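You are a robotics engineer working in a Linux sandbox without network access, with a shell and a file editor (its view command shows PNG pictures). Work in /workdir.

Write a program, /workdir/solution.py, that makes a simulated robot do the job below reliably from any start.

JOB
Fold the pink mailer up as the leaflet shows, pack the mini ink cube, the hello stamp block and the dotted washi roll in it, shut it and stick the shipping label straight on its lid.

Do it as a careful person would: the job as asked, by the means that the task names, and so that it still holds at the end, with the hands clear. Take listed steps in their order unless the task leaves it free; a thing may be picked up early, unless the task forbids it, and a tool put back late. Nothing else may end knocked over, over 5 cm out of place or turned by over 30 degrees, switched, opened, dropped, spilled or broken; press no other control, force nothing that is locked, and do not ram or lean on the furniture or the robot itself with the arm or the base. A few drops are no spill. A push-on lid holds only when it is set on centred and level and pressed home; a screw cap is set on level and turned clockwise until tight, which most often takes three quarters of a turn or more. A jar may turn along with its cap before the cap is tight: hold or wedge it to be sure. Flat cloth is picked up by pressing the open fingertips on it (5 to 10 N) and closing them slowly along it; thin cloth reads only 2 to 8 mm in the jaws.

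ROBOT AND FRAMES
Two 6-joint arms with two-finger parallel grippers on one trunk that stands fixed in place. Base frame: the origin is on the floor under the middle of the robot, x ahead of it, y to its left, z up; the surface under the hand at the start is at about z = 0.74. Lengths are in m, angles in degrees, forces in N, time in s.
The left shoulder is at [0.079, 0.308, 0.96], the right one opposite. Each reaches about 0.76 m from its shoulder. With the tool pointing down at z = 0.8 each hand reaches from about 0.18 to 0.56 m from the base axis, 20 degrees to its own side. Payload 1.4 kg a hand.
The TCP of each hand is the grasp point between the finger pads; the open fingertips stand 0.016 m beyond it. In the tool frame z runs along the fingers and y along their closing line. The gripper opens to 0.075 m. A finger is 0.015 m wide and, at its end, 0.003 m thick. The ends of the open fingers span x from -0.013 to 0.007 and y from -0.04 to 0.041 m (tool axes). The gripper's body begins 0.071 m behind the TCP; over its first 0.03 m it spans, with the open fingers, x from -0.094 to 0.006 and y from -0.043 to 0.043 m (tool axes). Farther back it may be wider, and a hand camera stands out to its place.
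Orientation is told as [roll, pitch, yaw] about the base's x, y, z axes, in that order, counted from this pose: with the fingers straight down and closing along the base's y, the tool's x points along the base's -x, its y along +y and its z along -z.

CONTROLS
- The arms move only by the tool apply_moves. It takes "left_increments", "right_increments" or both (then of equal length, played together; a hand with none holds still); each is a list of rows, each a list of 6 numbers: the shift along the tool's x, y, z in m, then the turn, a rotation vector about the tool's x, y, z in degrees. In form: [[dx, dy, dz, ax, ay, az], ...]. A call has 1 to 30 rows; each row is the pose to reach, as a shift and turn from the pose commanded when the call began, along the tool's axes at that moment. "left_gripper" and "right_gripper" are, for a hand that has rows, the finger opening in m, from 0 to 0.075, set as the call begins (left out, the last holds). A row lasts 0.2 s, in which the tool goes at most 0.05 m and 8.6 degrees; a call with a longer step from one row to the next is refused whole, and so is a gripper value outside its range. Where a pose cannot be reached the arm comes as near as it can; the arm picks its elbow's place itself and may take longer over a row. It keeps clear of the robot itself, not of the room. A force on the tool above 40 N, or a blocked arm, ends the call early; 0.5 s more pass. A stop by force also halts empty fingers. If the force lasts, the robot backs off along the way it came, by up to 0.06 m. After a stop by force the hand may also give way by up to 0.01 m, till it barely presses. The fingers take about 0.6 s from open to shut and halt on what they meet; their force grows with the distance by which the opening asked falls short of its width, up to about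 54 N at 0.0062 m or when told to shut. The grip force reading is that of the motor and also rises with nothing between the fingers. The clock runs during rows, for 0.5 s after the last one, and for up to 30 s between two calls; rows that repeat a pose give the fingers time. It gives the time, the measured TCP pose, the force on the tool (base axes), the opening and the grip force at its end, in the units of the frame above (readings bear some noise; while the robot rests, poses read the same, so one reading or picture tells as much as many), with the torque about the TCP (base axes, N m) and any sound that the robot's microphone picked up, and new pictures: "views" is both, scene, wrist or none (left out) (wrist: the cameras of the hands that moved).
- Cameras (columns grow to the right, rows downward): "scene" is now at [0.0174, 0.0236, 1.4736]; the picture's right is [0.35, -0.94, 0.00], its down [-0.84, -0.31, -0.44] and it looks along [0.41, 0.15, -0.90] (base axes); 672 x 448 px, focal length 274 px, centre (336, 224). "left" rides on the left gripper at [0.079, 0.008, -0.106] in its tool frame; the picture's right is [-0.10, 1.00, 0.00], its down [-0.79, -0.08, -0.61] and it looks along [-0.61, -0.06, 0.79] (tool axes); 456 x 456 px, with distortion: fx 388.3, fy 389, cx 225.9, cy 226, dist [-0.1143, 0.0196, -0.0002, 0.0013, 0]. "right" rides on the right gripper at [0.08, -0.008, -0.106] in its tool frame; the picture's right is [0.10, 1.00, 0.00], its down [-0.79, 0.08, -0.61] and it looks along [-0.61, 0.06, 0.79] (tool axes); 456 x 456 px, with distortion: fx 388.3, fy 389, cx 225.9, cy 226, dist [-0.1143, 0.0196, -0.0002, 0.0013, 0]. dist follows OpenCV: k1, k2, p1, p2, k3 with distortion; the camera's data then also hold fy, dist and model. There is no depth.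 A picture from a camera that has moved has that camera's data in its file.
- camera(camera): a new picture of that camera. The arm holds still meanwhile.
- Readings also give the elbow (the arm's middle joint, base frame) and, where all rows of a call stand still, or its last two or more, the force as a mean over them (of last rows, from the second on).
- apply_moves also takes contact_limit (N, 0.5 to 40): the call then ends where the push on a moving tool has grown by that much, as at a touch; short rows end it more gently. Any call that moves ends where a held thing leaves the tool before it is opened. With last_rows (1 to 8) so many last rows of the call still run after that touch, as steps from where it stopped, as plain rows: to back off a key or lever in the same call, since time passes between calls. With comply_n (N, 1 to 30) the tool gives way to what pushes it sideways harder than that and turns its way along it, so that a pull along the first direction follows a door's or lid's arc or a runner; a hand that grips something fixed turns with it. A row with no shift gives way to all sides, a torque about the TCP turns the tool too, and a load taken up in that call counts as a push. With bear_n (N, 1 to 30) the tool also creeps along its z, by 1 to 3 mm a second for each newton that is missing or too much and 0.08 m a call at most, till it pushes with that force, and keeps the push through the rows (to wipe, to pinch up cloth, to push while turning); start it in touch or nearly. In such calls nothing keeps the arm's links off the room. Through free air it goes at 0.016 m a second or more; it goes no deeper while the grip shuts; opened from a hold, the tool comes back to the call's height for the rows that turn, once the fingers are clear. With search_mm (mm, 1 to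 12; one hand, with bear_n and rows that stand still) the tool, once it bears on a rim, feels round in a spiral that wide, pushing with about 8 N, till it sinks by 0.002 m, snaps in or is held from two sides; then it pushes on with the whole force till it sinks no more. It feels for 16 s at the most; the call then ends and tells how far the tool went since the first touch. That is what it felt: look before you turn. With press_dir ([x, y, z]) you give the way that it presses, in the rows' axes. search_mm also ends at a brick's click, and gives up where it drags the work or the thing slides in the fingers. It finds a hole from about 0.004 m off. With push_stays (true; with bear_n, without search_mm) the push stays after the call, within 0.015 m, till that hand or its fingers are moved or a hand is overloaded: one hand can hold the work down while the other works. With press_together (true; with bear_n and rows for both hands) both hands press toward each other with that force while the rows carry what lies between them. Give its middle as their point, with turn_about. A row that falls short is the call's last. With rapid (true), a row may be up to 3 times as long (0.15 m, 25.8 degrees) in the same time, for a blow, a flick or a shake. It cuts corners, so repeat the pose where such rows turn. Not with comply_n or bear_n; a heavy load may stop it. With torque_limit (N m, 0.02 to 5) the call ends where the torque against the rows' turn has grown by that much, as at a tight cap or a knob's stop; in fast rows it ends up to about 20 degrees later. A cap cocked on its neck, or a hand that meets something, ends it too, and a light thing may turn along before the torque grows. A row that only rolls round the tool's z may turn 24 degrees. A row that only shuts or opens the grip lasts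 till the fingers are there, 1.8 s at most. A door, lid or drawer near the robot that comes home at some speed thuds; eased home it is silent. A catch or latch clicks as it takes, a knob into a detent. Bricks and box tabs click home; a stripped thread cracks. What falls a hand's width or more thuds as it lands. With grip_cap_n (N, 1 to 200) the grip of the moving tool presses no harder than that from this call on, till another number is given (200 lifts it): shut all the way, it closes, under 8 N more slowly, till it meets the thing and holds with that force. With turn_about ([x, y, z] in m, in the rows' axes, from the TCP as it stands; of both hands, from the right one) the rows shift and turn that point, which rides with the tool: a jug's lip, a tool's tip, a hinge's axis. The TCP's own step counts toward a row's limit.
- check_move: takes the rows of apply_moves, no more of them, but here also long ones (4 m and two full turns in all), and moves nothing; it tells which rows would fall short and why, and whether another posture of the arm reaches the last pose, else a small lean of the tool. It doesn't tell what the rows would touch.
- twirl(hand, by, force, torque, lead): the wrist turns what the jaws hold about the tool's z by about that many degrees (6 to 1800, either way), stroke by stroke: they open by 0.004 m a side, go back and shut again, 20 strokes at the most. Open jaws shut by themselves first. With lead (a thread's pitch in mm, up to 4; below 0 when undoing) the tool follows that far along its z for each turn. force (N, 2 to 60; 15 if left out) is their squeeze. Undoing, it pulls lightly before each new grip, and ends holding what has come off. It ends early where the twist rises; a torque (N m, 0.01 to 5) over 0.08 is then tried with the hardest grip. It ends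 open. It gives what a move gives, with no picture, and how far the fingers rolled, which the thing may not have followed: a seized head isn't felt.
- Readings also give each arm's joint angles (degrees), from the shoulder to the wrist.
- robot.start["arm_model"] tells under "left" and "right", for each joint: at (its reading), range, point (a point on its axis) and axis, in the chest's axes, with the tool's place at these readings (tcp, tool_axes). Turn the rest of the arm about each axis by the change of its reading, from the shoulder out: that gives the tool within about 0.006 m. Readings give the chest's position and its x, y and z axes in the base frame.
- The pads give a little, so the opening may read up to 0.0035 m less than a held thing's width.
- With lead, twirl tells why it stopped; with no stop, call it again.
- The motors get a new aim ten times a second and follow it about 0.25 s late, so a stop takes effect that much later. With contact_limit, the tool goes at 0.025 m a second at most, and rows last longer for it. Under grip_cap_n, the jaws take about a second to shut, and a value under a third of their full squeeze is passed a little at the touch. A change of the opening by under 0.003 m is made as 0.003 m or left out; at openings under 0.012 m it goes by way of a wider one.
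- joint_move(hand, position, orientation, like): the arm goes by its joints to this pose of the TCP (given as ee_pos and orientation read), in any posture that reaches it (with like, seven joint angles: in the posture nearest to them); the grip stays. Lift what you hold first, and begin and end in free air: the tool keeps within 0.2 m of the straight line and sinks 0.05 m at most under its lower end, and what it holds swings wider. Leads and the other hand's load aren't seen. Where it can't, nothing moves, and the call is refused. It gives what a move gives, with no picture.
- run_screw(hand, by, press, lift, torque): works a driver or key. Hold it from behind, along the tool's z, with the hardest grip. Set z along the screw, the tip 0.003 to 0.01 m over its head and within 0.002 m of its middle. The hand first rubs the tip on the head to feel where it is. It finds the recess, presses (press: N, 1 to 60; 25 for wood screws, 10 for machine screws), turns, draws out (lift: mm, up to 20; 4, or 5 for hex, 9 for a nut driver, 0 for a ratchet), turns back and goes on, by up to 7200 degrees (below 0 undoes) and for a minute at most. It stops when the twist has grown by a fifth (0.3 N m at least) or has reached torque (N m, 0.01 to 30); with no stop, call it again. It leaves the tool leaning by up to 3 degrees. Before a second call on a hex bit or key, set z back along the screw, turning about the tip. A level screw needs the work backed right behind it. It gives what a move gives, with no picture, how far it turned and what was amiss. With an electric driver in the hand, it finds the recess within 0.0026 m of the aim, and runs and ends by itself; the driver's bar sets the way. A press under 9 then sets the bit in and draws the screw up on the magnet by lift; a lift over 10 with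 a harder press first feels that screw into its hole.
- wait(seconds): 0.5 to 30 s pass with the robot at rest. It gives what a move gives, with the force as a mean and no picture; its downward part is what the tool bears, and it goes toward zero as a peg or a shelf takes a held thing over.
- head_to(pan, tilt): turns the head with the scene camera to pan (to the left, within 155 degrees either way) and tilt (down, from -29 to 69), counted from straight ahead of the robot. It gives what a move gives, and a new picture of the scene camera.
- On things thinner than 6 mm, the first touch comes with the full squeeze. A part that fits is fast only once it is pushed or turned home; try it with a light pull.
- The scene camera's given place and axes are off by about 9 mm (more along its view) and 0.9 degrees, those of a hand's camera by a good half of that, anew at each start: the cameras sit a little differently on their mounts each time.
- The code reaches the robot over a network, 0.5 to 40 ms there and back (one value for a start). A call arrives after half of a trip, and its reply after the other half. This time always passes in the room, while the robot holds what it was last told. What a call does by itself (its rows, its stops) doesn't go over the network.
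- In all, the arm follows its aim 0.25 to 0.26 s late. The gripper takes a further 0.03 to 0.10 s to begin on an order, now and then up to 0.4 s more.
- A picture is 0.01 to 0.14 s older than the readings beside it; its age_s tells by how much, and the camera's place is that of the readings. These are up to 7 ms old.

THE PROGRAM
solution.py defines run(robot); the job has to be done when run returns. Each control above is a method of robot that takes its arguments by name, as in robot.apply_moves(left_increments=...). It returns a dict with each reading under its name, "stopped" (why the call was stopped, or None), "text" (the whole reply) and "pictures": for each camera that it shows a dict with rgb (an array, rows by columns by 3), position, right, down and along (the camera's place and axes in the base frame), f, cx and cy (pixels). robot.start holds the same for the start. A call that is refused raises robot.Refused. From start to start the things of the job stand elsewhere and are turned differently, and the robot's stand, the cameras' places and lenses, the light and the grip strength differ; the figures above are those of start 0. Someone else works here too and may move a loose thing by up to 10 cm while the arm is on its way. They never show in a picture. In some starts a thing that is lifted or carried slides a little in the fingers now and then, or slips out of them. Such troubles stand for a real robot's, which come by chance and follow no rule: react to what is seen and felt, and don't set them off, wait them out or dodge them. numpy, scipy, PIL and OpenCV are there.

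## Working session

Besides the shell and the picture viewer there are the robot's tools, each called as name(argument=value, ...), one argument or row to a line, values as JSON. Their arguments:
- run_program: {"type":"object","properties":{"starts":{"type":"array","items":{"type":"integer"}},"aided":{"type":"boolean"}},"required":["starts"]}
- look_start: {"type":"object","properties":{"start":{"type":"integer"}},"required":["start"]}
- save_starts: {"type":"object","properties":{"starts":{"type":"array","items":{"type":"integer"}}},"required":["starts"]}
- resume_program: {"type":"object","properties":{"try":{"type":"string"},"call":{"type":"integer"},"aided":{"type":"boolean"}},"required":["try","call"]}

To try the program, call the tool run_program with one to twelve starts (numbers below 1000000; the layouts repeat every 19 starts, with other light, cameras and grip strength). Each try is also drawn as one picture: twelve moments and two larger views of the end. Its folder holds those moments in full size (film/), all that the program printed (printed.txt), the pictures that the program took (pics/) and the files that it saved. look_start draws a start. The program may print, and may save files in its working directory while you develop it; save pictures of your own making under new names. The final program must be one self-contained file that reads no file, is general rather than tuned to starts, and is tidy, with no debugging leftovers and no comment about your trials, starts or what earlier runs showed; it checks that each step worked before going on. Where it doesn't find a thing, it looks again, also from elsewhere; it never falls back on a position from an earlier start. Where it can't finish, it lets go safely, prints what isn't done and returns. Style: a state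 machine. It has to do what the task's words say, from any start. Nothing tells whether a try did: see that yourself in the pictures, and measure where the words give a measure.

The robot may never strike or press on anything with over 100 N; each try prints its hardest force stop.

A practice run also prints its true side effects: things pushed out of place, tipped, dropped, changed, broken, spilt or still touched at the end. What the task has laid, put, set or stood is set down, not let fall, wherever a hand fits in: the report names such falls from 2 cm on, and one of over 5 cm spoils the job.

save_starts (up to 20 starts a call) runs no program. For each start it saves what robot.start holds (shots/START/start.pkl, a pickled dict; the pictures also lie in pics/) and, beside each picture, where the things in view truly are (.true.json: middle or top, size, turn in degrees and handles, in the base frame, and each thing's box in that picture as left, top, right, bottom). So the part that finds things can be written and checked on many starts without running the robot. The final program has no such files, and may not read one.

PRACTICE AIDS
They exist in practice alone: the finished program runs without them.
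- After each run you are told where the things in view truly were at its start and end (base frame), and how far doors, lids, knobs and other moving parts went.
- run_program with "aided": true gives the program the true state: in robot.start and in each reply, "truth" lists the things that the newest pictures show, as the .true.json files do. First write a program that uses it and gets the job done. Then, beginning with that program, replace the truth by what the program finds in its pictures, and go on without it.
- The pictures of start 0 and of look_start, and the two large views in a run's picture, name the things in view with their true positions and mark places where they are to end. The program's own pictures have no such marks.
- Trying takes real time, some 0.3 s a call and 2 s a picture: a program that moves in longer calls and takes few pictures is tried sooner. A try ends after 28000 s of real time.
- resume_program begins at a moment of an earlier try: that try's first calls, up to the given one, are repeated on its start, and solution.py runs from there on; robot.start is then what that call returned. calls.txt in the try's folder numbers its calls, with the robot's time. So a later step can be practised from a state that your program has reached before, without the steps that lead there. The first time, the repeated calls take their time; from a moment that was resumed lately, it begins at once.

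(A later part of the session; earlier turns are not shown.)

run_program(
  starts=[200,201,202,203,204,205,206,207],
  aided=true,
)

```text
start 200: the program ran to its end; ended at 1147 s after 791 calls; force stops 0; side effects: none; picture: runs/115_start200/film.png
truly, at the start (base frame, m): pink mailer middle [0.254, -0.219, 0.75], turned -132.0 degrees; mini ink cube middle [0.367, 0.056, 0.758], turned -145.0 degrees; pink mailer inside top [0.257, -0.221, 0.752], turned -132.0 degrees; hello stamp block middle [0.507, -0.019, 0.758], turned 69.0 degrees; dotted washi roll middle [0.536, -0.205, 0.757], turned -79.0 degrees; shipping label middle [0.038, -0.501, 0.824], turned -135.0 degrees; pink mailer right lid wing middle [0.309, -0.39, 0.75], turned to 0.0 degrees (shut 90.0, open 0.0); pink mailer left front ear middle [0.265, -0.091, 0.75], turned to -0.0 degrees (shut 90.0, open 0.0); pink mailer lid middle [0.37, -0.321, 0.75], turned to -0.0 degrees (shut 90.0, open 0.0); pink mailer tuck flap middle [0.424, -0.37, 0.75], turned to -0.0 degrees (shut 90.0, open 0.0); mailer leaflet middle [0.481, -0.501, 0.873], turned -135.0 degrees; pink mailer right back ear middle [0.243, -0.346, 0.75], turned to 0.0 degrees (shut 90.0, open 0.0); pink mailer back wall middle [0.313, -0.271, 0.75], turned to -0.0 degrees (shut 90.0, open 0.0); pink mailer left wall top middle [0.347, -0.114, 0.75], turned to -0.0 degrees (shut 90.0, open 0.0); pink mailer left inner wall middle [0.366, -0.093, 0.75], turned to -0.0 degrees (shut 90.0, open 0.0); pink mailer left outer wall middle [0.327, -0.136, 0.75], turned to 0.0 degrees (shut 90.0, open 0.0)
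truly, at the end (base frame, m): shipping label middle [0.379, -0.117, 0.803], turned -90.0 degrees; mailer leaflet middle [0.481, -0.504, 0.873], turned -135.0 degrees; label feeder middle [0.07, -0.534, 0.786], turned -135.0 degrees; green project mat middle [0.252, -0.269, 0.744], turned -135.0 degrees; pink mailer right wall top middle [0.38, -0.176, 0.804], turned to 79.9 degrees (shut 90.0, open 0.0); pink mailer left wall top middle [0.38, -0.016, 0.804], turned to 79.8 degrees (shut 90.0, open 0.0); pink mailer right outer wall middle [0.38, -0.18, 0.777], turned to 89.6 degrees (shut 90.0, open 0.0); pink mailer right inner wall middle [0.38, -0.173, 0.779], turned to 99.2 degrees (shut 90.0, open 0.0); pink mailer left outer wall middle [0.38, -0.013, 0.777], turned to 89.6 degrees (shut 90.0, open 0.0); pink mailer front wall middle [0.328, -0.096, 0.777], turned to 89.3 degrees (shut 90.0, open 0.0); pink mailer lid middle [0.38, -0.096, 0.801], turned to 91.5 degrees (shut 90.0, open 0.0); pink mailer tuck flap middle [0.331, -0.096, 0.776], turned to 88.0 degrees (shut 90.0, open 0.0); pink mailer back wall middle [0.431, -0.096, 0.777], turned to 91.2 degrees (shut 90.0, open 0.0)
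truly, parts that move: pink mailer right lid wing turns from 90 (shut) to 0 (open) degrees: 0 at the start, 0 to 160.1 on the way, 95.1 at the end; pink mailer left front ear turns from 90 (shut) to 0 (open) degrees: -0 at the start, -0 to 157 on the way, 89.6 at the end; pink mailer lid turns from 90 (shut) to 0 (open) degrees: -0 at the start, -10.8 to 91.5 on the way, 91.5 at the end; pink mailer tuck flap turns from 90 (shut) to 0 (open) degrees: -0 at the start, -0 to 117.4 on the way, 88 at the end; pink mailer right back ear turns from 90 (shut) to 0 (open) degrees: 0 at the start, -22 to 154.9 on the way, 89.4 at the end; pink mailer back wall turns from 90 (shut) to 0 (open) degrees: -0 at the start, -0 to 145.9 on the way, 91.2 at the end; pink mailer left wall top turns from 90 (shut) to 0 (open) degrees: -0 at the start, -0.2 to 99.3 on the way, 79.8 at the end; pink mailer left inner wall turns from 90 (shut) to 0 (open) degrees: -0 at the start, -0 to 110.2 on the way, 99.3 at the end
The mailer is folded, packed, shut and labelled.

start 201: the program ran to its end; ended at 1063 s after 727 calls; force stops 0; side effects: none; picture: runs/115_start201/film.png
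truly, at the start (base frame, m): pink mailer middle [0.319, -0.08, 0.75], turned -97.0 degrees; mini ink cube middle [0.203, 0.204, 0.758], turned -34.0 degrees; pink mailer inside top [0.323, -0.081, 0.752], turned -97.0 degrees; hello stamp block middle [0.421, 0.188, 0.758], turned 83.0 degrees; dotted washi roll middle [0.3, 0.301, 0.757], turned 8.0 degrees; shipping label middle [0.381, -0.309, 0.824], turned -91.0 degrees; pink mailer left inner wall middle [0.34, 0.087, 0.75], turned to -0.0 degrees (shut 90.0, open 0.0); pink mailer back wall middle [0.397, -0.09, 0.75], turned to -0.0 degrees (shut 90.0, open 0.0); pink mailer left wall top middle [0.336, 0.058, 0.75], turned to -0.0 degrees (shut 90.0, open 0.0); pink mailer front wall middle [0.242, -0.071, 0.75], turned to 0.0 degrees (shut 90.0, open 0.0); pink mailer right outer wall middle [0.306, -0.19, 0.75], turned to 0.0 degrees (shut 90.0, open 0.0); pink mailer left outer wall middle [0.333, 0.029, 0.75], turned to 0.0 degrees (shut 90.0, open 0.0); pink mailer left front ear middle [0.256, 0.03, 0.75], turned to -0.0 degrees (shut 90.0, open 0.0); pink mailer right back ear middle [0.383, -0.191, 0.75], turned to 0.0 degrees (shut 90.0, open 0.0); green project mat middle [0.374, 0.007, 0.744], turned -91.0 degrees; pink mailer right front ear middle [0.231, -0.173, 0.75], turned to -0.0 degrees (shut 90.0, open 0.0)
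truly, at the end (base frame, m): shipping label middle [0.363, -0.015, 0.803], turned -89.0 degrees; label feeder middle [0.426, -0.31, 0.786], turned -91.0 degrees; pink mailer left wall top middle [0.362, 0.086, 0.804], turned to 79.5 degrees (shut 90.0, open 0.0); pink mailer right wall top middle [0.363, -0.075, 0.804], turned to 79.9 degrees (shut 90.0, open 0.0); pink mailer left inner wall middle [0.362, 0.082, 0.779], turned to 99.6 degrees (shut 90.0, open 0.0); pink mailer right outer wall middle [0.363, -0.078, 0.777], turned to 89.6 degrees (shut 90.0, open 0.0); pink mailer right inner wall middle [0.363, -0.071, 0.779], turned to 99.2 degrees (shut 90.0, open 0.0); pink mailer right lid wing middle [0.363, -0.065, 0.782], turned to 93.4 degrees (shut 90.0, open 0.0)
truly, parts that move: pink mailer left inner wall turns from 90 (shut) to 0 (open) degrees: -0 at the start, -0 to 110 on the way, 99.6 at the end; pink mailer back wall turns from 90 (shut) to 0 (open) degrees: -0 at the start, -0 to 145.7 on the way, 91.3 at the end; pink mailer left wall top turns from 90 (shut) to 0 (open) degrees: -0 at the start, -0 to 98.4 on the way, 79.5 at the end; pink mailer front wall turns from 90 (shut) to 0 (open) degrees: 0 at the start, 0 to 91.4 on the way, 89.2 at the end; pink mailer right outer wall turns from 90 (shut) to 0 (open) degrees: 0 at the start, -0.1 to 90.5 on the way, 89.6 at the end; pink mailer left outer wall turns from 90 (shut) to 0 (open) degrees: 0 at the start, 0 to 90.5 on the way, 89.6 at the end; pink mailer left front ear turns from 90 (shut) to 0 (open) degrees: -0 at the start, -0 to 152 on the way, 89.4 at the end; pink mailer right back ear turns from 90 (shut) to 0 (open) degrees: 0 at the start, -8 to 154.5 on the way, 90.1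 at the end
The mailer is folded, packed, shut and labelled.

start 202: the program ran to its end; ended at 1004 s after 706 calls; force stops 0; side effects: none; picture: runs/115_start202/film.png
truly, at the start (base frame, m): pink mailer middle [0.361, 0.146, 0.75], turned -104.0 degrees; mini ink cube middle [0.25, 0.336, 0.758], turned -121.0 degrees; pink mailer inside top [0.365, 0.145, 0.752], turned -104.0 degrees; hello stamp block middle [0.501, 0.469, 0.758], turned 121.0 degrees; dotted washi roll middle [0.519, 0.283, 0.757], turned -36.0 degrees; shipping label middle [0.428, -0.197, 0.824], turned -91.0 degrees; pink mailer right inner wall middle [0.319, -0.018, 0.75], turned to -0.0 degrees (shut 90.0, open 0.0); pink mailer right wall top middle [0.326, 0.01, 0.75], turned to -0.0 degrees (shut 90.0, open 0.0); pink mailer right front ear middle [0.261, 0.066, 0.75], turned to -0.0 degrees (shut 90.0, open 0.0); pink mailer right outer wall middle [0.334, 0.039, 0.75], turned to 0.0 degrees (shut 90.0, open 0.0); pink mailer right back ear middle [0.41, 0.028, 0.75], turned to 0.0 degrees (shut 90.0, open 0.0); pink mailer front wall middle [0.286, 0.165, 0.75], turned to 0.0 degrees (shut 90.0, open 0.0); pink mailer left inner wall middle [0.403, 0.309, 0.75], turned to -0.0 degrees (shut 90.0, open 0.0); green project mat middle [0.417, 0.119, 0.744], turned -91.0 degrees; pink mailer left front ear middle [0.312, 0.264, 0.75], turned to -0.0 degrees (shut 90.0, open 0.0); pink mailer left wall top middle [0.396, 0.281, 0.75], turned to -0.0 degrees (shut 90.0, open 0.0)
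truly, at the end (base frame, m): shipping label middle [0.355, 0.097, 0.803], turned -90.0 degrees; pink mailer left wall top middle [0.355, 0.198, 0.804], turned to 81.0 degrees (shut 90.0, open 0.0); label feeder middle [0.474, -0.197, 0.786], turned -91.0 degrees; pink mailer left inner wall middle [0.355, 0.194, 0.779], turned to 98.1 degrees (shut 90.0, open 0.0); pink mailer lid middle [0.355, 0.118, 0.801], turned to 91.3 degrees (shut 90.0, open 0.0); pink mailer front wall middle [0.303, 0.118, 0.777], turned to 89.1 degrees (shut 90.0, open 0.0); pink mailer tuck flap middle [0.306, 0.118, 0.776], turned to 88.2 degrees (shut 90.0, open 0.0); pink mailer back wall middle [0.406, 0.118, 0.777], turned to 91.3 degrees (shut 90.0, open 0.0); green project mat middle [0.417, 0.119, 0.744], turned -91.0 degrees; pink mailer right wall top middle [0.355, 0.038, 0.804], turned to 80.1 degrees (shut 90.0, open 0.0); pink mailer right outer wall middle [0.355, 0.034, 0.777], turned to 89.6 degrees (shut 90.0, open 0.0); pink mailer right inner wall middle [0.355, 0.041, 0.779], turned to 99.0 degrees (shut 90.0, open 0.0); pink mailer right lid wing middle [0.355, 0.047, 0.782], turned to 94.5 degrees (shut 90.0, open 0.0)
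truly, parts that move: pink mailer right inner wall turns from 90 (shut) to 0 (open) degrees: -0 at the start, -0 to 110.7 on the way, 99 at the end; pink mailer right wall top turns from 90 (shut) to 0 (open) degrees: -0 at the start, -0.2 to 98.6 on the way, 80.1 at the end; pink mailer right front ear turns from 90 (shut) to 0 (open) degrees: -0 at the start, -0 to 154 on the way, 89.4 at the end; pink mailer right outer wall turns from 90 (shut) to 0 (open) degrees: 0 at the start, 0 to 90.5 on the way, 89.6 at the end; pink mailer right back ear turns from 90 (shut) to 0 (open) degrees: 0 at the start, -9.7 to 154.1 on the way, 90 at the end; pink mailer front wall turns from 90 (shut) to 0 (open) degrees: 0 at the start, 0 to 91.4 on the way, 89.1 at the end; pink mailer left inner wall turns from 90 (shut) to 0 (open) degrees: -0 at the start, -0 to 110.1 on the way, 98.1 at the end; pink mailer left front ear turns from 90 (shut) to 0 (open) degrees: -0 at the start, -0 to 154.6 on the way, 89.4 at the end
The mailer is folded, packed, shut and labelled.

start 203: the program ran to its end; ended at 1053 s after 741 calls; force stops 0; side effects: none; picture: runs/115_start203/film.png
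truly, at the start (base frame, m): pink mailer middle [0.279, 0.04, 0.75], turned -86.0 degrees; mini ink cube middle [0.271, 0.296, 0.758], turned -9.0 degrees; pink mailer inside top [0.283, 0.04, 0.752], turned -86.0 degrees; hello stamp block middle [0.264, 0.374, 0.758], turned 89.0 degrees; dotted washi roll middle [0.369, 0.25, 0.757], turned 78.0 degrees; shipping label middle [0.337, -0.306, 0.824], turned -90.0 degrees; pink mailer right outer wall middle [0.288, -0.07, 0.75], turned to 0.0 degrees (shut 90.0, open 0.0); pink mailer right wall top middle [0.29, -0.099, 0.75], turned to -0.0 degrees (shut 90.0, open 0.0); pink mailer right front ear middle [0.211, -0.068, 0.75], turned to -0.0 degrees (shut 90.0, open 0.0); green project mat middle [0.322, 0.009, 0.744], turned -90.0 degrees; pink mailer right inner wall middle [0.292, -0.128, 0.75], turned to -0.0 degrees (shut 90.0, open 0.0); pink mailer right back ear middle [0.363, -0.056, 0.75], turned to 0.0 degrees (shut 90.0, open 0.0); pink mailer front wall middle [0.202, 0.034, 0.75], turned to 0.0 degrees (shut 90.0, open 0.0); pink mailer back wall middle [0.357, 0.046, 0.75], turned to -0.0 degrees (shut 90.0, open 0.0); pink mailer left inner wall middle [0.266, 0.208, 0.75], turned to -0.0 degrees (shut 90.0, open 0.0); pink mailer left wall top middle [0.268, 0.179, 0.75], turned to -0.0 degrees (shut 90.0, open 0.0)
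truly, at the end (base frame, m): shipping label middle [0.351, -0.005, 0.803], turned -91.0 degrees; label feeder middle [0.383, -0.306, 0.786], turned -90.0 degrees; pink mailer left wall top middle [0.356, 0.098, 0.804], turned to 80.1 degrees (shut 90.0, open 0.0); pink mailer left inner wall middle [0.356, 0.094, 0.779], turned to 99.0 degrees (shut 90.0, open 0.0); pink mailer right wall top middle [0.354, -0.062, 0.804], turned to 86.3 degrees (shut 90.0, open 0.0); pink mailer right outer wall middle [0.354, -0.066, 0.777], turned to 89.5 degrees (shut 90.0, open 0.0); pink mailer right inner wall middle [0.354, -0.058, 0.778], turned to 92.9 degrees (shut 90.0, open 0.0); pink mailer right lid wing middle [0.355, -0.053, 0.782], turned to 94.0 degrees (shut 90.0, open 0.0)
truly, parts that move: pink mailer right outer wall turns from 90 (shut) to 0 (open) degrees: 0 at the start, 0 to 90.5 on the way, 89.5 at the end; pink mailer right wall top turns from 90 (shut) to 0 (open) degrees: -0 at the start, -0.2 to 98.6 on the way, 86.3 at the end; pink mailer right front ear turns from 90 (shut) to 0 (open) degrees: -0 at the start, -0 to 155.1 on the way, 89.5 at the end; pink mailer right inner wall turns from 90 (shut) to 0 (open) degrees: -0 at the start, -0 to 110 on the way, 92.9 at the end; pink mailer right back ear turns from 90 (shut) to 0 (open) degrees: 0 at the start, -8.6 to 154.7 on the way, 90.1 at the end; pink mailer front wall turns from 90 (shut) to 0 (open) degrees: 0 at the start, 0 to 91.4 on the way, 89.3 at the end; pink mailer back wall turns from 90 (shut) to 0 (open) degrees: -0 at the start, -0 to 146.3 on the way, 91.2 at the end; pink mailer left inner wall turns from 90 (shut) to 0 (open) degrees: -0 at the start, -0 to 110.4 on the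 way, 99 at the end
pack: the stamp block is not in the fingers
The mailer is folded, packed, shut and labelled.

start 204: the program ran to its end; ended at 1025 s after 699 calls; force stops 0; side effects: none; picture: runs/115_start204/film.png
truly, at the start (base frame, m): pink mailer middle [0.477, 0.015, 0.75], turned -149.0 degrees; mini ink cube middle [0.322, 0.148, 0.758], turned -54.0 degrees; pink mailer inside top [0.479, 0.012, 0.752], turned -149.0 degrees; hello stamp block middle [0.491, 0.21, 0.758], turned 96.0 degrees; dotted washi roll middle [0.544, 0.309, 0.757], turned -116.0 degrees; shipping label middle [0.477, -0.369, 0.824], turned -91.0 degrees; pink mailer right inner wall middle [0.333, -0.072, 0.75], turned to -0.0 degrees (shut 90.0, open 0.0); pink mailer right wall top middle [0.357, -0.057, 0.75], turned to -0.0 degrees (shut 90.0, open 0.0); pink mailer right outer wall middle [0.383, -0.041, 0.75], turned to 0.0 degrees (shut 90.0, open 0.0); pink mailer right back ear middle [0.429, -0.103, 0.75], turned to 0.0 degrees (shut 90.0, open 0.0); pink mailer right front ear middle [0.35, 0.028, 0.75], turned to -0.0 degrees (shut 90.0, open 0.0); pink mailer right lid wing middle [0.479, -0.165, 0.75], turned to 0.0 degrees (shut 90.0, open 0.0); green project mat middle [0.468, -0.054, 0.744], turned -91.0 degrees; pink mailer back wall middle [0.518, -0.052, 0.75], turned to -0.0 degrees (shut 90.0, open 0.0); pink mailer front wall middle [0.437, 0.082, 0.75], turned to 0.0 degrees (shut 90.0, open 0.0); pink mailer lid middle [0.557, -0.117, 0.75], turned to -0.0 degrees (shut 90.0, open 0.0)
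truly, at the end (base frame, m): shipping label middle [0.351, -0.022, 0.803], turned -88.0 degrees; label feeder middle [0.523, -0.37, 0.786], turned -91.0 degrees; pink mailer left wall top middle [0.353, 0.08, 0.804], turned to 79.9 degrees (shut 90.0, open 0.0); pink mailer left inner wall middle [0.353, 0.076, 0.779], turned to 99.2 degrees (shut 90.0, open 0.0); pink mailer right wall top middle [0.352, -0.08, 0.804], turned to 87.0 degrees (shut 90.0, open 0.0); pink mailer right outer wall middle [0.352, -0.084, 0.777], turned to 89.5 degrees (shut 90.0, open 0.0); pink mailer right inner wall middle [0.352, -0.076, 0.778], turned to 92.2 degrees (shut 90.0, open 0.0); pink mailer lid middle [0.353, 0.0, 0.801], turned to 91.5 degrees (shut 90.0, open 0.0); pink mailer front wall middle [0.301, 0.0, 0.777], turned to 89.3 degrees (shut 90.0, open 0.0); pink mailer tuck flap middle [0.304, 0.0, 0.776], turned to 88.0 degrees (shut 90.0, open 0.0)
truly, parts that move: pink mailer right inner wall turns from 90 (shut) to 0 (open) degrees: -0 at the start, -0 to 110.9 on the way, 92.2 at the end; pink mailer right wall top turns from 90 (shut) to 0 (open) degrees: -0 at the start, -0.3 to 99.4 on the way, 87 at the end; pink mailer right outer wall turns from 90 (shut) to 0 (open) degrees: 0 at the start, 0 to 90.5 on the way, 89.5 at the end; pink mailer right back ear turns from 90 (shut) to 0 (open) degrees: 0 at the start, -1.3 to 155.8 on the way, 90.1 at the end; pink mailer right front ear turns from 90 (shut) to 0 (open) degrees: -0 at the start, -0 to 153.4 on the way, 89.4 at the end; pink mailer right lid wing turns from 90 (shut) to 0 (open) degrees: 0 at the start, 0 to 159.4 on the way, 94.7 at the end; pink mailer back wall turns from 90 (shut) to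 0 (open) degrees: -0 at the start, -0 to 142.8 on the way, 91.2 at the end; pink mailer front wall turns from 90 (shut) to 0 (open) degrees: 0 at the start, 0 to 91.3 on the way, 89.3 at the end
The mailer is folded, packed, shut and labelled.

start 205: the program ran to its end; ended at 1125 s after 791 calls; force stops 0; side effects: none; picture: runs/115_start205/film.png
truly, at the start (base frame, m): pink mailer middle [0.424, -0.052, 0.75], turned 121.0 degrees; mini ink cube middle [0.198, 0.212, 0.758], turned 45.0 degrees; pink mailer inside top [0.42, -0.055, 0.752], turned 121.0 degrees; hello stamp block middle [0.294, 0.18, 0.758], turned -162.0 degrees; dotted washi roll middle [0.42, 0.172, 0.757], turned -10.0 degrees; shipping label middle [0.383, -0.375, 0.824], turned -91.0 degrees; pink mailer right inner wall middle [0.336, 0.092, 0.75], turned to -0.0 degrees (shut 90.0, open 0.0); pink mailer right wall top middle [0.351, 0.067, 0.75], turned to -0.0 degrees (shut 90.0, open 0.0); pink mailer right outer wall middle [0.367, 0.042, 0.75], turned to 0.0 degrees (shut 90.0, open 0.0); pink mailer right back ear middle [0.305, -0.004, 0.75], turned to 0.0 degrees (shut 90.0, open 0.0); pink mailer right front ear middle [0.436, 0.075, 0.75], turned to -0.0 degrees (shut 90.0, open 0.0); label feeder middle [0.428, -0.376, 0.786], turned -91.0 degrees; pink mailer right lid wing middle [0.244, -0.055, 0.75], turned to 0.0 degrees (shut 90.0, open 0.0); green project mat middle [0.374, -0.06, 0.744], turned -91.0 degrees; pink mailer back wall middle [0.357, -0.093, 0.75], turned to -0.0 degrees (shut 90.0, open 0.0); pink mailer front wall middle [0.49, -0.012, 0.75], turned to 0.0 degrees (shut 90.0, open 0.0)
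truly, at the end (base frame, m): shipping label middle [0.362, -0.08, 0.803], turned -88.0 degrees; label feeder middle [0.428, -0.376, 0.786], turned -91.0 degrees; pink mailer right wall top middle [0.364, -0.138, 0.804], turned to 81.4 degrees (shut 90.0, open 0.0); pink mailer right outer wall middle [0.364, -0.141, 0.777], turned to 89.5 degrees (shut 90.0, open 0.0); pink mailer right inner wall middle [0.364, -0.134, 0.779], turned to 97.7 degrees (shut 90.0, open 0.0); pink mailer left wall top middle [0.364, 0.023, 0.804], turned to 79.8 degrees (shut 90.0, open 0.0); pink mailer lid middle [0.365, -0.058, 0.801], turned to 91.4 degrees (shut 90.0, open 0.0); pink mailer front wall middle [0.312, -0.058, 0.777], turned to 89.2 degrees (shut 90.0, open 0.0); pink mailer left inner wall middle [0.364, 0.019, 0.779], turned to 99.3 degrees (shut 90.0, open 0.0); pink mailer tuck flap middle [0.315, -0.058, 0.776], turned to 88.2 degrees (shut 90.0, open 0.0)
truly, parts that move: pink mailer right inner wall turns from 90 (shut) to 0 (open) degrees: -0 at the start, -0 to 110.6 on the way, 97.7 at the end; pink mailer right wall top turns from 90 (shut) to 0 (open) degrees: -0 at the start, -0.2 to 99.1 on the way, 81.4 at the end; pink mailer right outer wall turns from 90 (shut) to 0 (open) degrees: 0 at the start, -0.1 to 90.5 on the way, 89.5 at the end; pink mailer right back ear turns from 90 (shut) to 0 (open) degrees: 0 at the start, -7.4 to 154.2 on the way, 90.1 at the end; pink mailer right front ear turns from 90 (shut) to 0 (open) degrees: -0 at the start, -0 to 155.1 on the way, 89.5 at the end; pink mailer right lid wing turns from 90 (shut) to 0 (open) degrees: 0 at the start, 0 to 158.7 on the way, 94.3 at the end; pink mailer back wall turns from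 90 (shut) to 0 (open) degrees: -0 at the start, -0 to 145.4 on the way, 91.3 at the end; pink mailer front wall turns from 90 (shut) to 0 (open) degrees: 0 at the start, 0 to 91.3 on the way, 89.2 at the end
square_up: the left hand cannot reach [342. -90.   4.]
The mailer is folded, packed, shut and labelled.

start 206: the program ran to its end; ended at 1024 s after 702 calls; force stops 0; side effects: none; picture: runs/115_start206/film.png
truly, at the start (base frame, m): pink mailer middle [0.437, 0.053, 0.75], turned 154.0 degrees; mini ink cube middle [0.251, 0.228, 0.758], turned 41.0 degrees; pink mailer inside top [0.435, 0.049, 0.752], turned 154.0 degrees; hello stamp block middle [0.445, 0.405, 0.758], turned 101.0 degrees; dotted washi roll middle [0.523, 0.264, 0.757], turned -74.0 degrees; shipping label middle [0.428, -0.281, 0.824], turned -92.0 degrees; pink mailer right lid wing middle [0.287, -0.047, 0.75], turned to 0.0 degrees (shut 90.0, open 0.0); pink mailer right back ear middle [0.311, 0.029, 0.75], turned to 0.0 degrees (shut 90.0, open 0.0); pink mailer lid middle [0.369, -0.086, 0.75], turned to -0.0 degrees (shut 90.0, open 0.0); pink mailer tuck flap middle [0.337, -0.151, 0.75], turned to -0.0 degrees (shut 90.0, open 0.0); pink mailer back wall middle [0.402, -0.017, 0.75], turned to -0.0 degrees (shut 90.0, open 0.0); pink mailer right outer wall middle [0.338, 0.101, 0.75], turned to 0.0 degrees (shut 90.0, open 0.0); pink mailer right wall top middle [0.311, 0.114, 0.75], turned to -0.0 degrees (shut 90.0, open 0.0); pink mailer right inner wall middle [0.285, 0.127, 0.75], turned to -0.0 degrees (shut 90.0, open 0.0); pink mailer right front ear middle [0.378, 0.167, 0.75], turned to -0.0 degrees (shut 90.0, open 0.0);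 green project mat middle [0.421, 0.034, 0.744], turned -92.0 degrees
truly, at the end (base frame, m): shipping label middle [0.367, 0.02, 0.803], turned -92.0 degrees; label feeder middle [0.473, -0.282, 0.786], turned -92.0 degrees; pink mailer left wall top middle [0.366, 0.12, 0.804], turned to 80.9 degrees (shut 90.0, open 0.0); pink mailer left inner wall middle [0.366, 0.116, 0.779], turned to 98.2 degrees (shut 90.0, open 0.0); pink mailer right wall top middle [0.36, -0.041, 0.804], turned to 80.8 degrees (shut 90.0, open 0.0); pink mailer right outer wall middle [0.36, -0.044, 0.777], turned to 89.5 degrees (shut 90.0, open 0.0); pink mailer right inner wall middle [0.36, -0.037, 0.779], turned to 98.3 degrees (shut 90.0, open 0.0); pink mailer right lid wing middle [0.361, -0.031, 0.782], turned to 94.7 degrees (shut 90.0, open 0.0)
truly, parts that move: pink mailer right lid wing turns from 90 (shut) to 0 (open) degrees: 0 at the start, 0 to 159.7 on the way, 94.7 at the end; pink mailer right back ear turns from 90 (shut) to 0 (open) degrees: 0 at the start, -7.3 to 156.3 on the way, 90.1 at the end; pink mailer lid turns from 90 (shut) to 0 (open) degrees: -0 at the start, -9.2 to 91.5 on the way, 91.5 at the end; pink mailer tuck flap turns from 90 (shut) to 0 (open) degrees: -0 at the start, -0 to 119.1 on the way, 88 at the end; pink mailer back wall turns from 90 (shut) to 0 (open) degrees: -0 at the start, -0 to 145.5 on the way, 91.2 at the end; pink mailer right outer wall turns from 90 (shut) to 0 (open) degrees: 0 at the start, 0 to 90.6 on the way, 89.5 at the end; pink mailer right wall top turns from 90 (shut) to 0 (open) degrees: -0 at the start, -0.2 to 99.3 on the way, 80.8 at the end; pink mailer right inner wall turns from 90 (shut) to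 0 (open) degrees: -0 at the start, -0 to 111 on the way, 98.3 at the end
The mailer is folded, packed, shut and labelled.

start 207: the program ran to its end; ended at 1029 s after 708 calls; force stops 0; side effects: none; picture: runs/115_start207/film.png
truly, at the start (base frame, m): pink mailer middle [0.356, 0.047, 0.75], turned -38.0 degrees; mini ink cube middle [0.216, 0.363, 0.758], turned 49.0 degrees; pink mailer inside top [0.359, 0.05, 0.752], turned -38.0 degrees; hello stamp block middle [0.359, 0.422, 0.758], turned 49.0 degrees; dotted washi roll middle [0.475, 0.342, 0.757], turned 177.0 degrees; shipping label middle [0.385, -0.231, 0.824], turned -90.0 degrees; pink mailer front wall middle [0.308, -0.014, 0.75], turned to 0.0 degrees (shut 90.0, open 0.0); pink mailer left front ear middle [0.229, 0.05, 0.75], turned to -0.0 degrees (shut 90.0, open 0.0); pink mailer left outer wall middle [0.27, 0.115, 0.75], turned to 0.0 degrees (shut 90.0, open 0.0); green project mat middle [0.367, 0.084, 0.744], turned -90.0 degrees; pink mailer left wall top middle [0.246, 0.133, 0.75], turned to -0.0 degrees (shut 90.0, open 0.0); pink mailer right front ear middle [0.39, -0.076, 0.75], turned to -0.0 degrees (shut 90.0, open 0.0); pink mailer left inner wall middle [0.223, 0.151, 0.75], turned to -0.0 degrees (shut 90.0, open 0.0); pink mailer left lid wing middle [0.38, 0.226, 0.75], turned to 0.0 degrees (shut 90.0, open 0.0); pink mailer back wall middle [0.404, 0.109, 0.75], turned to -0.0 degrees (shut 90.0, open 0.0); pink mailer right outer wall middle [0.443, -0.02, 0.75], turned to 0.0 degrees (shut 90.0, open 0.0)
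truly, at the end (base frame, m): shipping label middle [0.356, 0.067, 0.803], turned -89.0 degrees; label feeder middle [0.43, -0.231, 0.786], turned -90.0 degrees; pink mailer left wall top middle [0.356, 0.168, 0.804], turned to 80.4 degrees (shut 90.0, open 0.0); pink mailer left outer wall middle [0.356, 0.171, 0.777], turned to 89.5 degrees (shut 90.0, open 0.0); pink mailer left inner wall middle [0.356, 0.164, 0.779], turned to 98.7 degrees (shut 90.0, open 0.0); pink mailer lid middle [0.358, 0.088, 0.801], turned to 91.4 degrees (shut 90.0, open 0.0); pink mailer front wall middle [0.306, 0.086, 0.777], turned to 89.3 degrees (shut 90.0, open 0.0); pink mailer tuck flap middle [0.309, 0.087, 0.776], turned to 88.1 degrees (shut 90.0, open 0.0); pink mailer right wall top middle [0.36, 0.007, 0.804], turned to 80.6 degrees (shut 90.0, open 0.0); pink mailer right outer wall middle [0.36, 0.004, 0.777], turned to 89.5 degrees (shut 90.0, open 0.0); pink mailer back wall middle [0.409, 0.089, 0.777], turned to 91.2 degrees (shut 90.0, open 0.0); pink mailer right inner wall middle [0.359, 0.011, 0.779], turned to 98.6 degrees (shut 90.0, open 0.0); pink mailer right lid wing middle [0.36, 0.017, 0.782], turned to 93.7 degrees (shut 90.0, open 0.0); green project mat middle [0.367, 0.084, 0.744], turned -90.0 degrees
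truly, parts that move: pink mailer front wall turns from 90 (shut) to 0 (open) degrees: 0 at the start, 0 to 91.4 on the way, 89.3 at the end; pink mailer left front ear turns from 90 (shut) to 0 (open) degrees: -0 at the start, -0 to 151.4 on the way, 89.4 at the end; pink mailer left outer wall turns from 90 (shut) to 0 (open) degrees: 0 at the start, 0 to 90.5 on the way, 89.5 at the end; pink mailer left wall top turns from 90 (shut) to 0 (open) degrees: -0 at the start, -0 to 99 on the way, 80.4 at the end; pink mailer right front ear turns from 90 (shut) to 0 (open) degrees: -0 at the start, -0 to 154.6 on the way, 89.4 at the end; pink mailer left inner wall turns from 90 (shut) to 0 (open) degrees: -0 at the start, -0 to 110.4 on the way, 98.7 at the end; pink mailer left lid wing turns from 90 (shut) to 0 (open) degrees: 0 at the start, 0 to 159.3 on the way, 94.6 at the end; pink mailer back wall turns from 90 (shut) to 0 (open) degrees: -0 at the start, -0 to 146.2 on the way, 91.2 at the end
The mailer is folded, packed, shut and labelled.
```

```bash
cd /workdir && E=1 W=260 dev/lg 115 | cut -c1-260
```

```text
200: 790 done r;!! The mailer is folded, packed, shut and labelled.;

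[791] end W2/2 front:89 lid:92 flap:88 lo:90 lt:80 li:99 lw:94 ro:90 rt:80 ri:99 rw:95 white:379,-117,54,-90 t3
201: 726 done r;!! The mailer is folded, packed, shut and labelled.;

[727] end W1/3 lo:90 lt:80 li:100 lw:95 ro:90 rt:80 ri:99 rw:93 white:363,-15,54,-89 t3
202: 705 done r;!! The mailer is folded, packed, shut and labelled.;

[706] end W2/2 front:89 back:91 lid:91 flap:88 lo:90 lt:81 li:98 lw:95 ro:90 rt:80 ri:99 rw:94 white:355,97,54,-90 t3
203: 499 pack r;!the stamp block is not in the fingers;740 done r;!! The mailer is folded, packed, shut and labelled.;

[741] end W3/3 lo:90 lt:80 li:99 lw:95 ro:90 rt:86 ri:93 rw:94 white:351,-5,54,-91 t3
204: 698 done r;!! The mailer is folded, packed, shut and labelled.;

[699] end W2/1 front:89 lid:92 flap:88 lo:90 lt:80 li:99 lw:94 ro:90 rt:87 ri:92 rw:95 white:351,-22,54,-88 t3
205: 100 square_up l;!the left hand cannot reach [342. -90.   4.];790 done r;!! The mailer is folded, packed, shut and labelled.;

[791] end W2/2 front:89 lid:91 flap:88 lo:90 lt:80 li:99 lw:95 ro:90 rt:81 ri:98 rw:94 white:362,-80,54,-88 t3
206: 701 done r;!! The mailer is folded, packed, shut and labelled.;

[702] end W2/2 lo:90 lt:81 li:98 lw:93 ro:90 rt:81 ri:98 rw:95 white:367,20,54,-92 t3
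207: 707 done r;!! The mailer is folded, packed, shut and labelled.;

[708] end W3/4 front:89 back:91 lid:91 flap:88 lo:90 lt:80 li:99 lw:95 ro:90 rt:81 ri:99 rw:94 white:356,67,54,-89 t3
```

View /workdir/runs/115_start203/film.png

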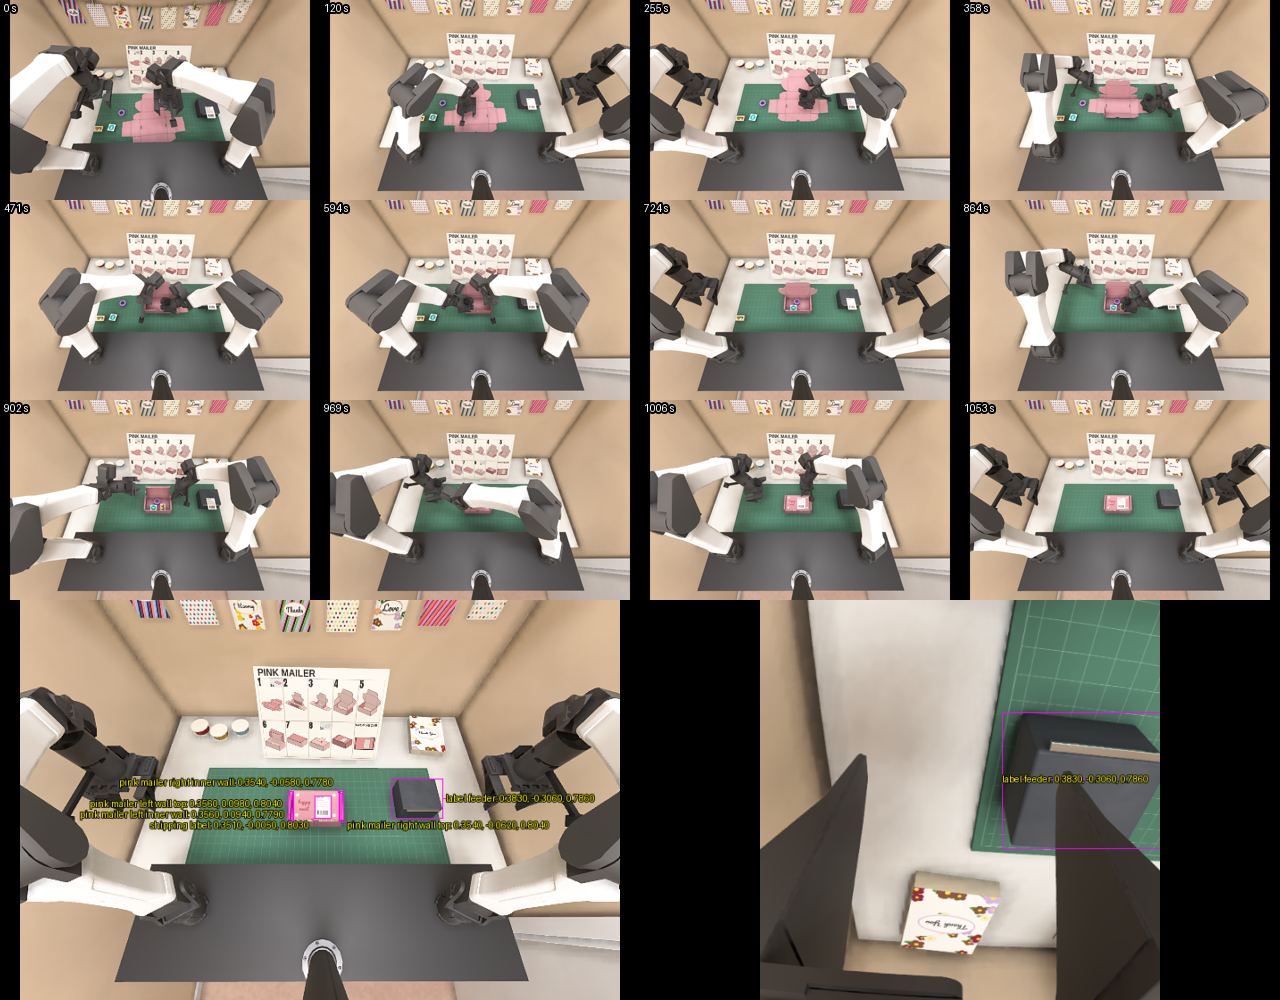

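```bash
cd /workdir && W=170 dev/lg 115.203 499 535 | cut -c1-170; W=170 dev/lg 115.205 100 125 | cut -c1-150 | tail -14
```

```text
[499] put_down l[-24 27 83] e[0.3 -0.6 -2.8] F[-0 0 2] g48.7/0 W3/2 
== 499 pack right f0 t=686.5
[501] travel l[-24 29 219] e[0.1 0.6 -1 ] F[-0 -0 0] g74.5/0 W2/4 
[502] travel l[-85 420 200] e[-1.2 0.8 0.2] F[0 -0 0] g74.5/0 W3/3 front:91 ro:90
[503] travel r[-76 -450 200] e[-2.5 1.1 -0.3] F[0 -0 0] g75.1/0 W3/3 
[504] look s box [348.8  14.9  -0.5] T354,18,0 agr 0.94 360 front=90(91) back=90 lid=-2 flap=2~3 lo=89(90) lt=81(80) li=98(99) lfe=90(89) lbe=90 lw=1~2(0) ro=89(90) rt=81
[504] find purple s [366.4  18.9 -10.3] (array([379.,  25.,  11.]), 77.0, 0)
[504] find purple s [365.2  18.8 -10.4] (array([379.,  25.,  11.]), 77.0, 0)
[504] find teal s [330.1  44.    0.4] (array([333.,  46.,  12.]), -91.0, 0)
[504] find teal s [329.   43.9   0. ] (array([333.,  46.,  12.]), -91.0, 0)
[504] find tan s [260.7 368.4 -90. ] (array([264., 374.,   9.]), 89.0, 0)
[505] travel l[-92 355 42] e[-0.4 -0.2 0.3] F[0 0 -1] g74.5/0 W3/4 front:90
[506] find tan l [259.5 370.  -90.4] (array([264., 374.,   9.]), 89.0, 0)
[507] pick l[-97 357 25] e[-4.9 -0.7 -2.5] F[0 -1 3] g53.9/0 W1/3 lo:89
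[508] pick l[-96 358 4] e[-3.1 0.3 -1.5] F[0 -1 2] g53.6/0 W3/5 ro:89
[512] pick l[-94 357 4] e[-1.2 -0.5 -1.8] F[-0 -0 2] g33.6/15 W3/4 tan:263,374,10,90
[513] carry l[-91 358 15] e[1.6 0.6 1.6] F[0 1 -2] g33.6/16 W3/3 tan:266,374,21,90 t1
  call 514 apply_moves stopped in row 2 (left hand): the held thing left the tool; the commanded pose is now the measured one [-0.6, -0.2, 0.9] [0.0, -0.6, 1.1]
[515] carry l[-90 356 36] e[2.9 -0.9 2.2] F[0 1 -3] g3.2/0 W3/2 tan:266,375,9,90
!! pack: the stamp block is not in the fingers
== 515 pack right f1 t=713.3
[516] open_and_rise l[-89 356 36] e[3.3 -1.5 2.5] F[0 2 -4] g15.1/0 W2/1 
[517] open_and_rise l[-90 355 75] e[2.7 -1.8 1.1] F[-0 1 -2] g15.1/0 W3/1 
[518] back_off r[-78 -449 200] e[-1 0.1 0.1] F[0 0 -0] g75.1/0 W1/3 
[519] back_off l[-90 354 74] e[0.1 -1.1 -0.5] F[-0 0 0] g15.1/0 W2/3 
[521] travel l[-83 420 200] e[-0.6 0.7 0.4] F[0 -0 -0] g74.8/0 W4/3 front:89 ro:90
[523] travel r[-75 -452 199] e[-0.3 -1.1 -0.8] F[0 0 1] g75.1/0 W3/4 
[524] look s box [348.7  14.9  -0.5] T354,18,0 agr 0.94 359 front=90(89) back=90 lid=-2 flap=2~3(1) lo=89(89) lt=81(80) li=98(99) lfe=90 lbe=90 lw=1~2(0) ro=89(90) rt=81(
[524] find purple s [366.4  19.   -9.9] (array([379.,  25.,  11.]), 77.0, 0)
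[524] find purple s [365.2  18.8 -10.4] (array([379.,  25.,  11.]), 77.0, 0)
[524] find teal s [330.   44.1   0. ] (array([333.,  46.,  12.]), -91.0, 0)
[524] find teal s [329.   43.9   0. ] (array([333.,  46.,  12.]), -91.0, 0)
[524] find tan s [263.3 368.6 -90. ] (array([266., 375.,   9.]), 90.0, 0)
[525] travel l[-87 355 44] e[1.4 -1.1 2.1] F[0 1 -3] g74.8/0 W3/2 front:90
[526] find tan l [261.5 370.  -90.4] (array([266., 375.,   9.]), 90.0, 0)
[527] pick l[-95 356 26] e[-4.2 -1.3 -1.7] F[0 -0 1] g59.7/0 W1/4 
[528] pick l[-90 357 4] e[0 -0.4 -1.3] F[-0 -1 2] g53.6/0 W2/3 
[532] pick l[-90 356 7] e[0.4 -0.9 0.8] F[0 0 -2] g33.6/16 W1/3 tan:266,374,10,90
[533] carry l[-91 357 14] e[-0.5 -0.7 0.7] F[0 0 -1] g33.6/16 W3/2 tan:265,374,17,90
[534] carry l[-92 357 34] e[-1.2 0.2 0.6] F[0 0 -1] g33.6/16 W3/3 tan:265,375,37,89
[535] carry l[-7 174 32] e[-2.4 -0.9 -1.3] F[0 0 0] g33.6/16 W3/2 tan:346,193,36,0
[107] feel_into_slot l[2 -41 9] e[1.7 0.4 -0 ] F[-0 -0 -0] g60.0/0 W3/2 
[111] feel_into_slot l[-1 -44 5] e[-1 -2.8 -0.3] F[0 0 -2] g60.0/0 W4/2 back:0 rfe:0
[112] feel_into_slot l[0 -53 5] e[0.2 5.6 1.1] F[0 -1 -1] g59.7/0 W5/1 lo:0 :T421,-46,-148
[113] feel_into_slot l[1 -53 3] e[1.2 -4.1 -0.9] F[-0 0 -3] g60.0/0 W3/2 :T420,-45,-147
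[115] drag l[94 -23 4] e[6.2 -11.7 0.4] F[-1 1 -3] g59.7/0 W11/2 rt:0 ri:0 :T332,-35,-5
[117] look ls box [324.2 -34.6  -5. ] T332,-35,-5 agr 0.93 8/142 
!! square_up: the left hand cannot reach [342. -90.   4.]
== 117 square_up left f1 t=177.9
[118] back_off l[1 -45 5] e[-1.6 0.4 0.4] F[0 0 -0] g59.7/0 W11/2 :T333,-35,-5
[119] back_off l[-1 -44 49] e[-3.3 1.8 -3.6] F[1 -0 1] g60.0/0 W8/1 lid:0 :T332,-34,-5
[120] back_off r[-22 -417 200] e[-3.5 0.9 -0.3] F[1 0 0] g75.0/0 W8/2 
[122] travel l[-92 419 201] e[-0.7 0.9 0.6] F[0 -0 -0] g75.0/0 W4/1 front:2 back:0 lt:0 li:0 lfe:0
[124] travel r[-18 -418 198] e[-0.5 1 -1.7] F[0 -0 1] g75.0/0 W3/3 
[125] travel r[-3 -43 26] e[-2.8 -2.2 -2.5] F[0 -0 1] g60.0/0 W3/2 front:0
```

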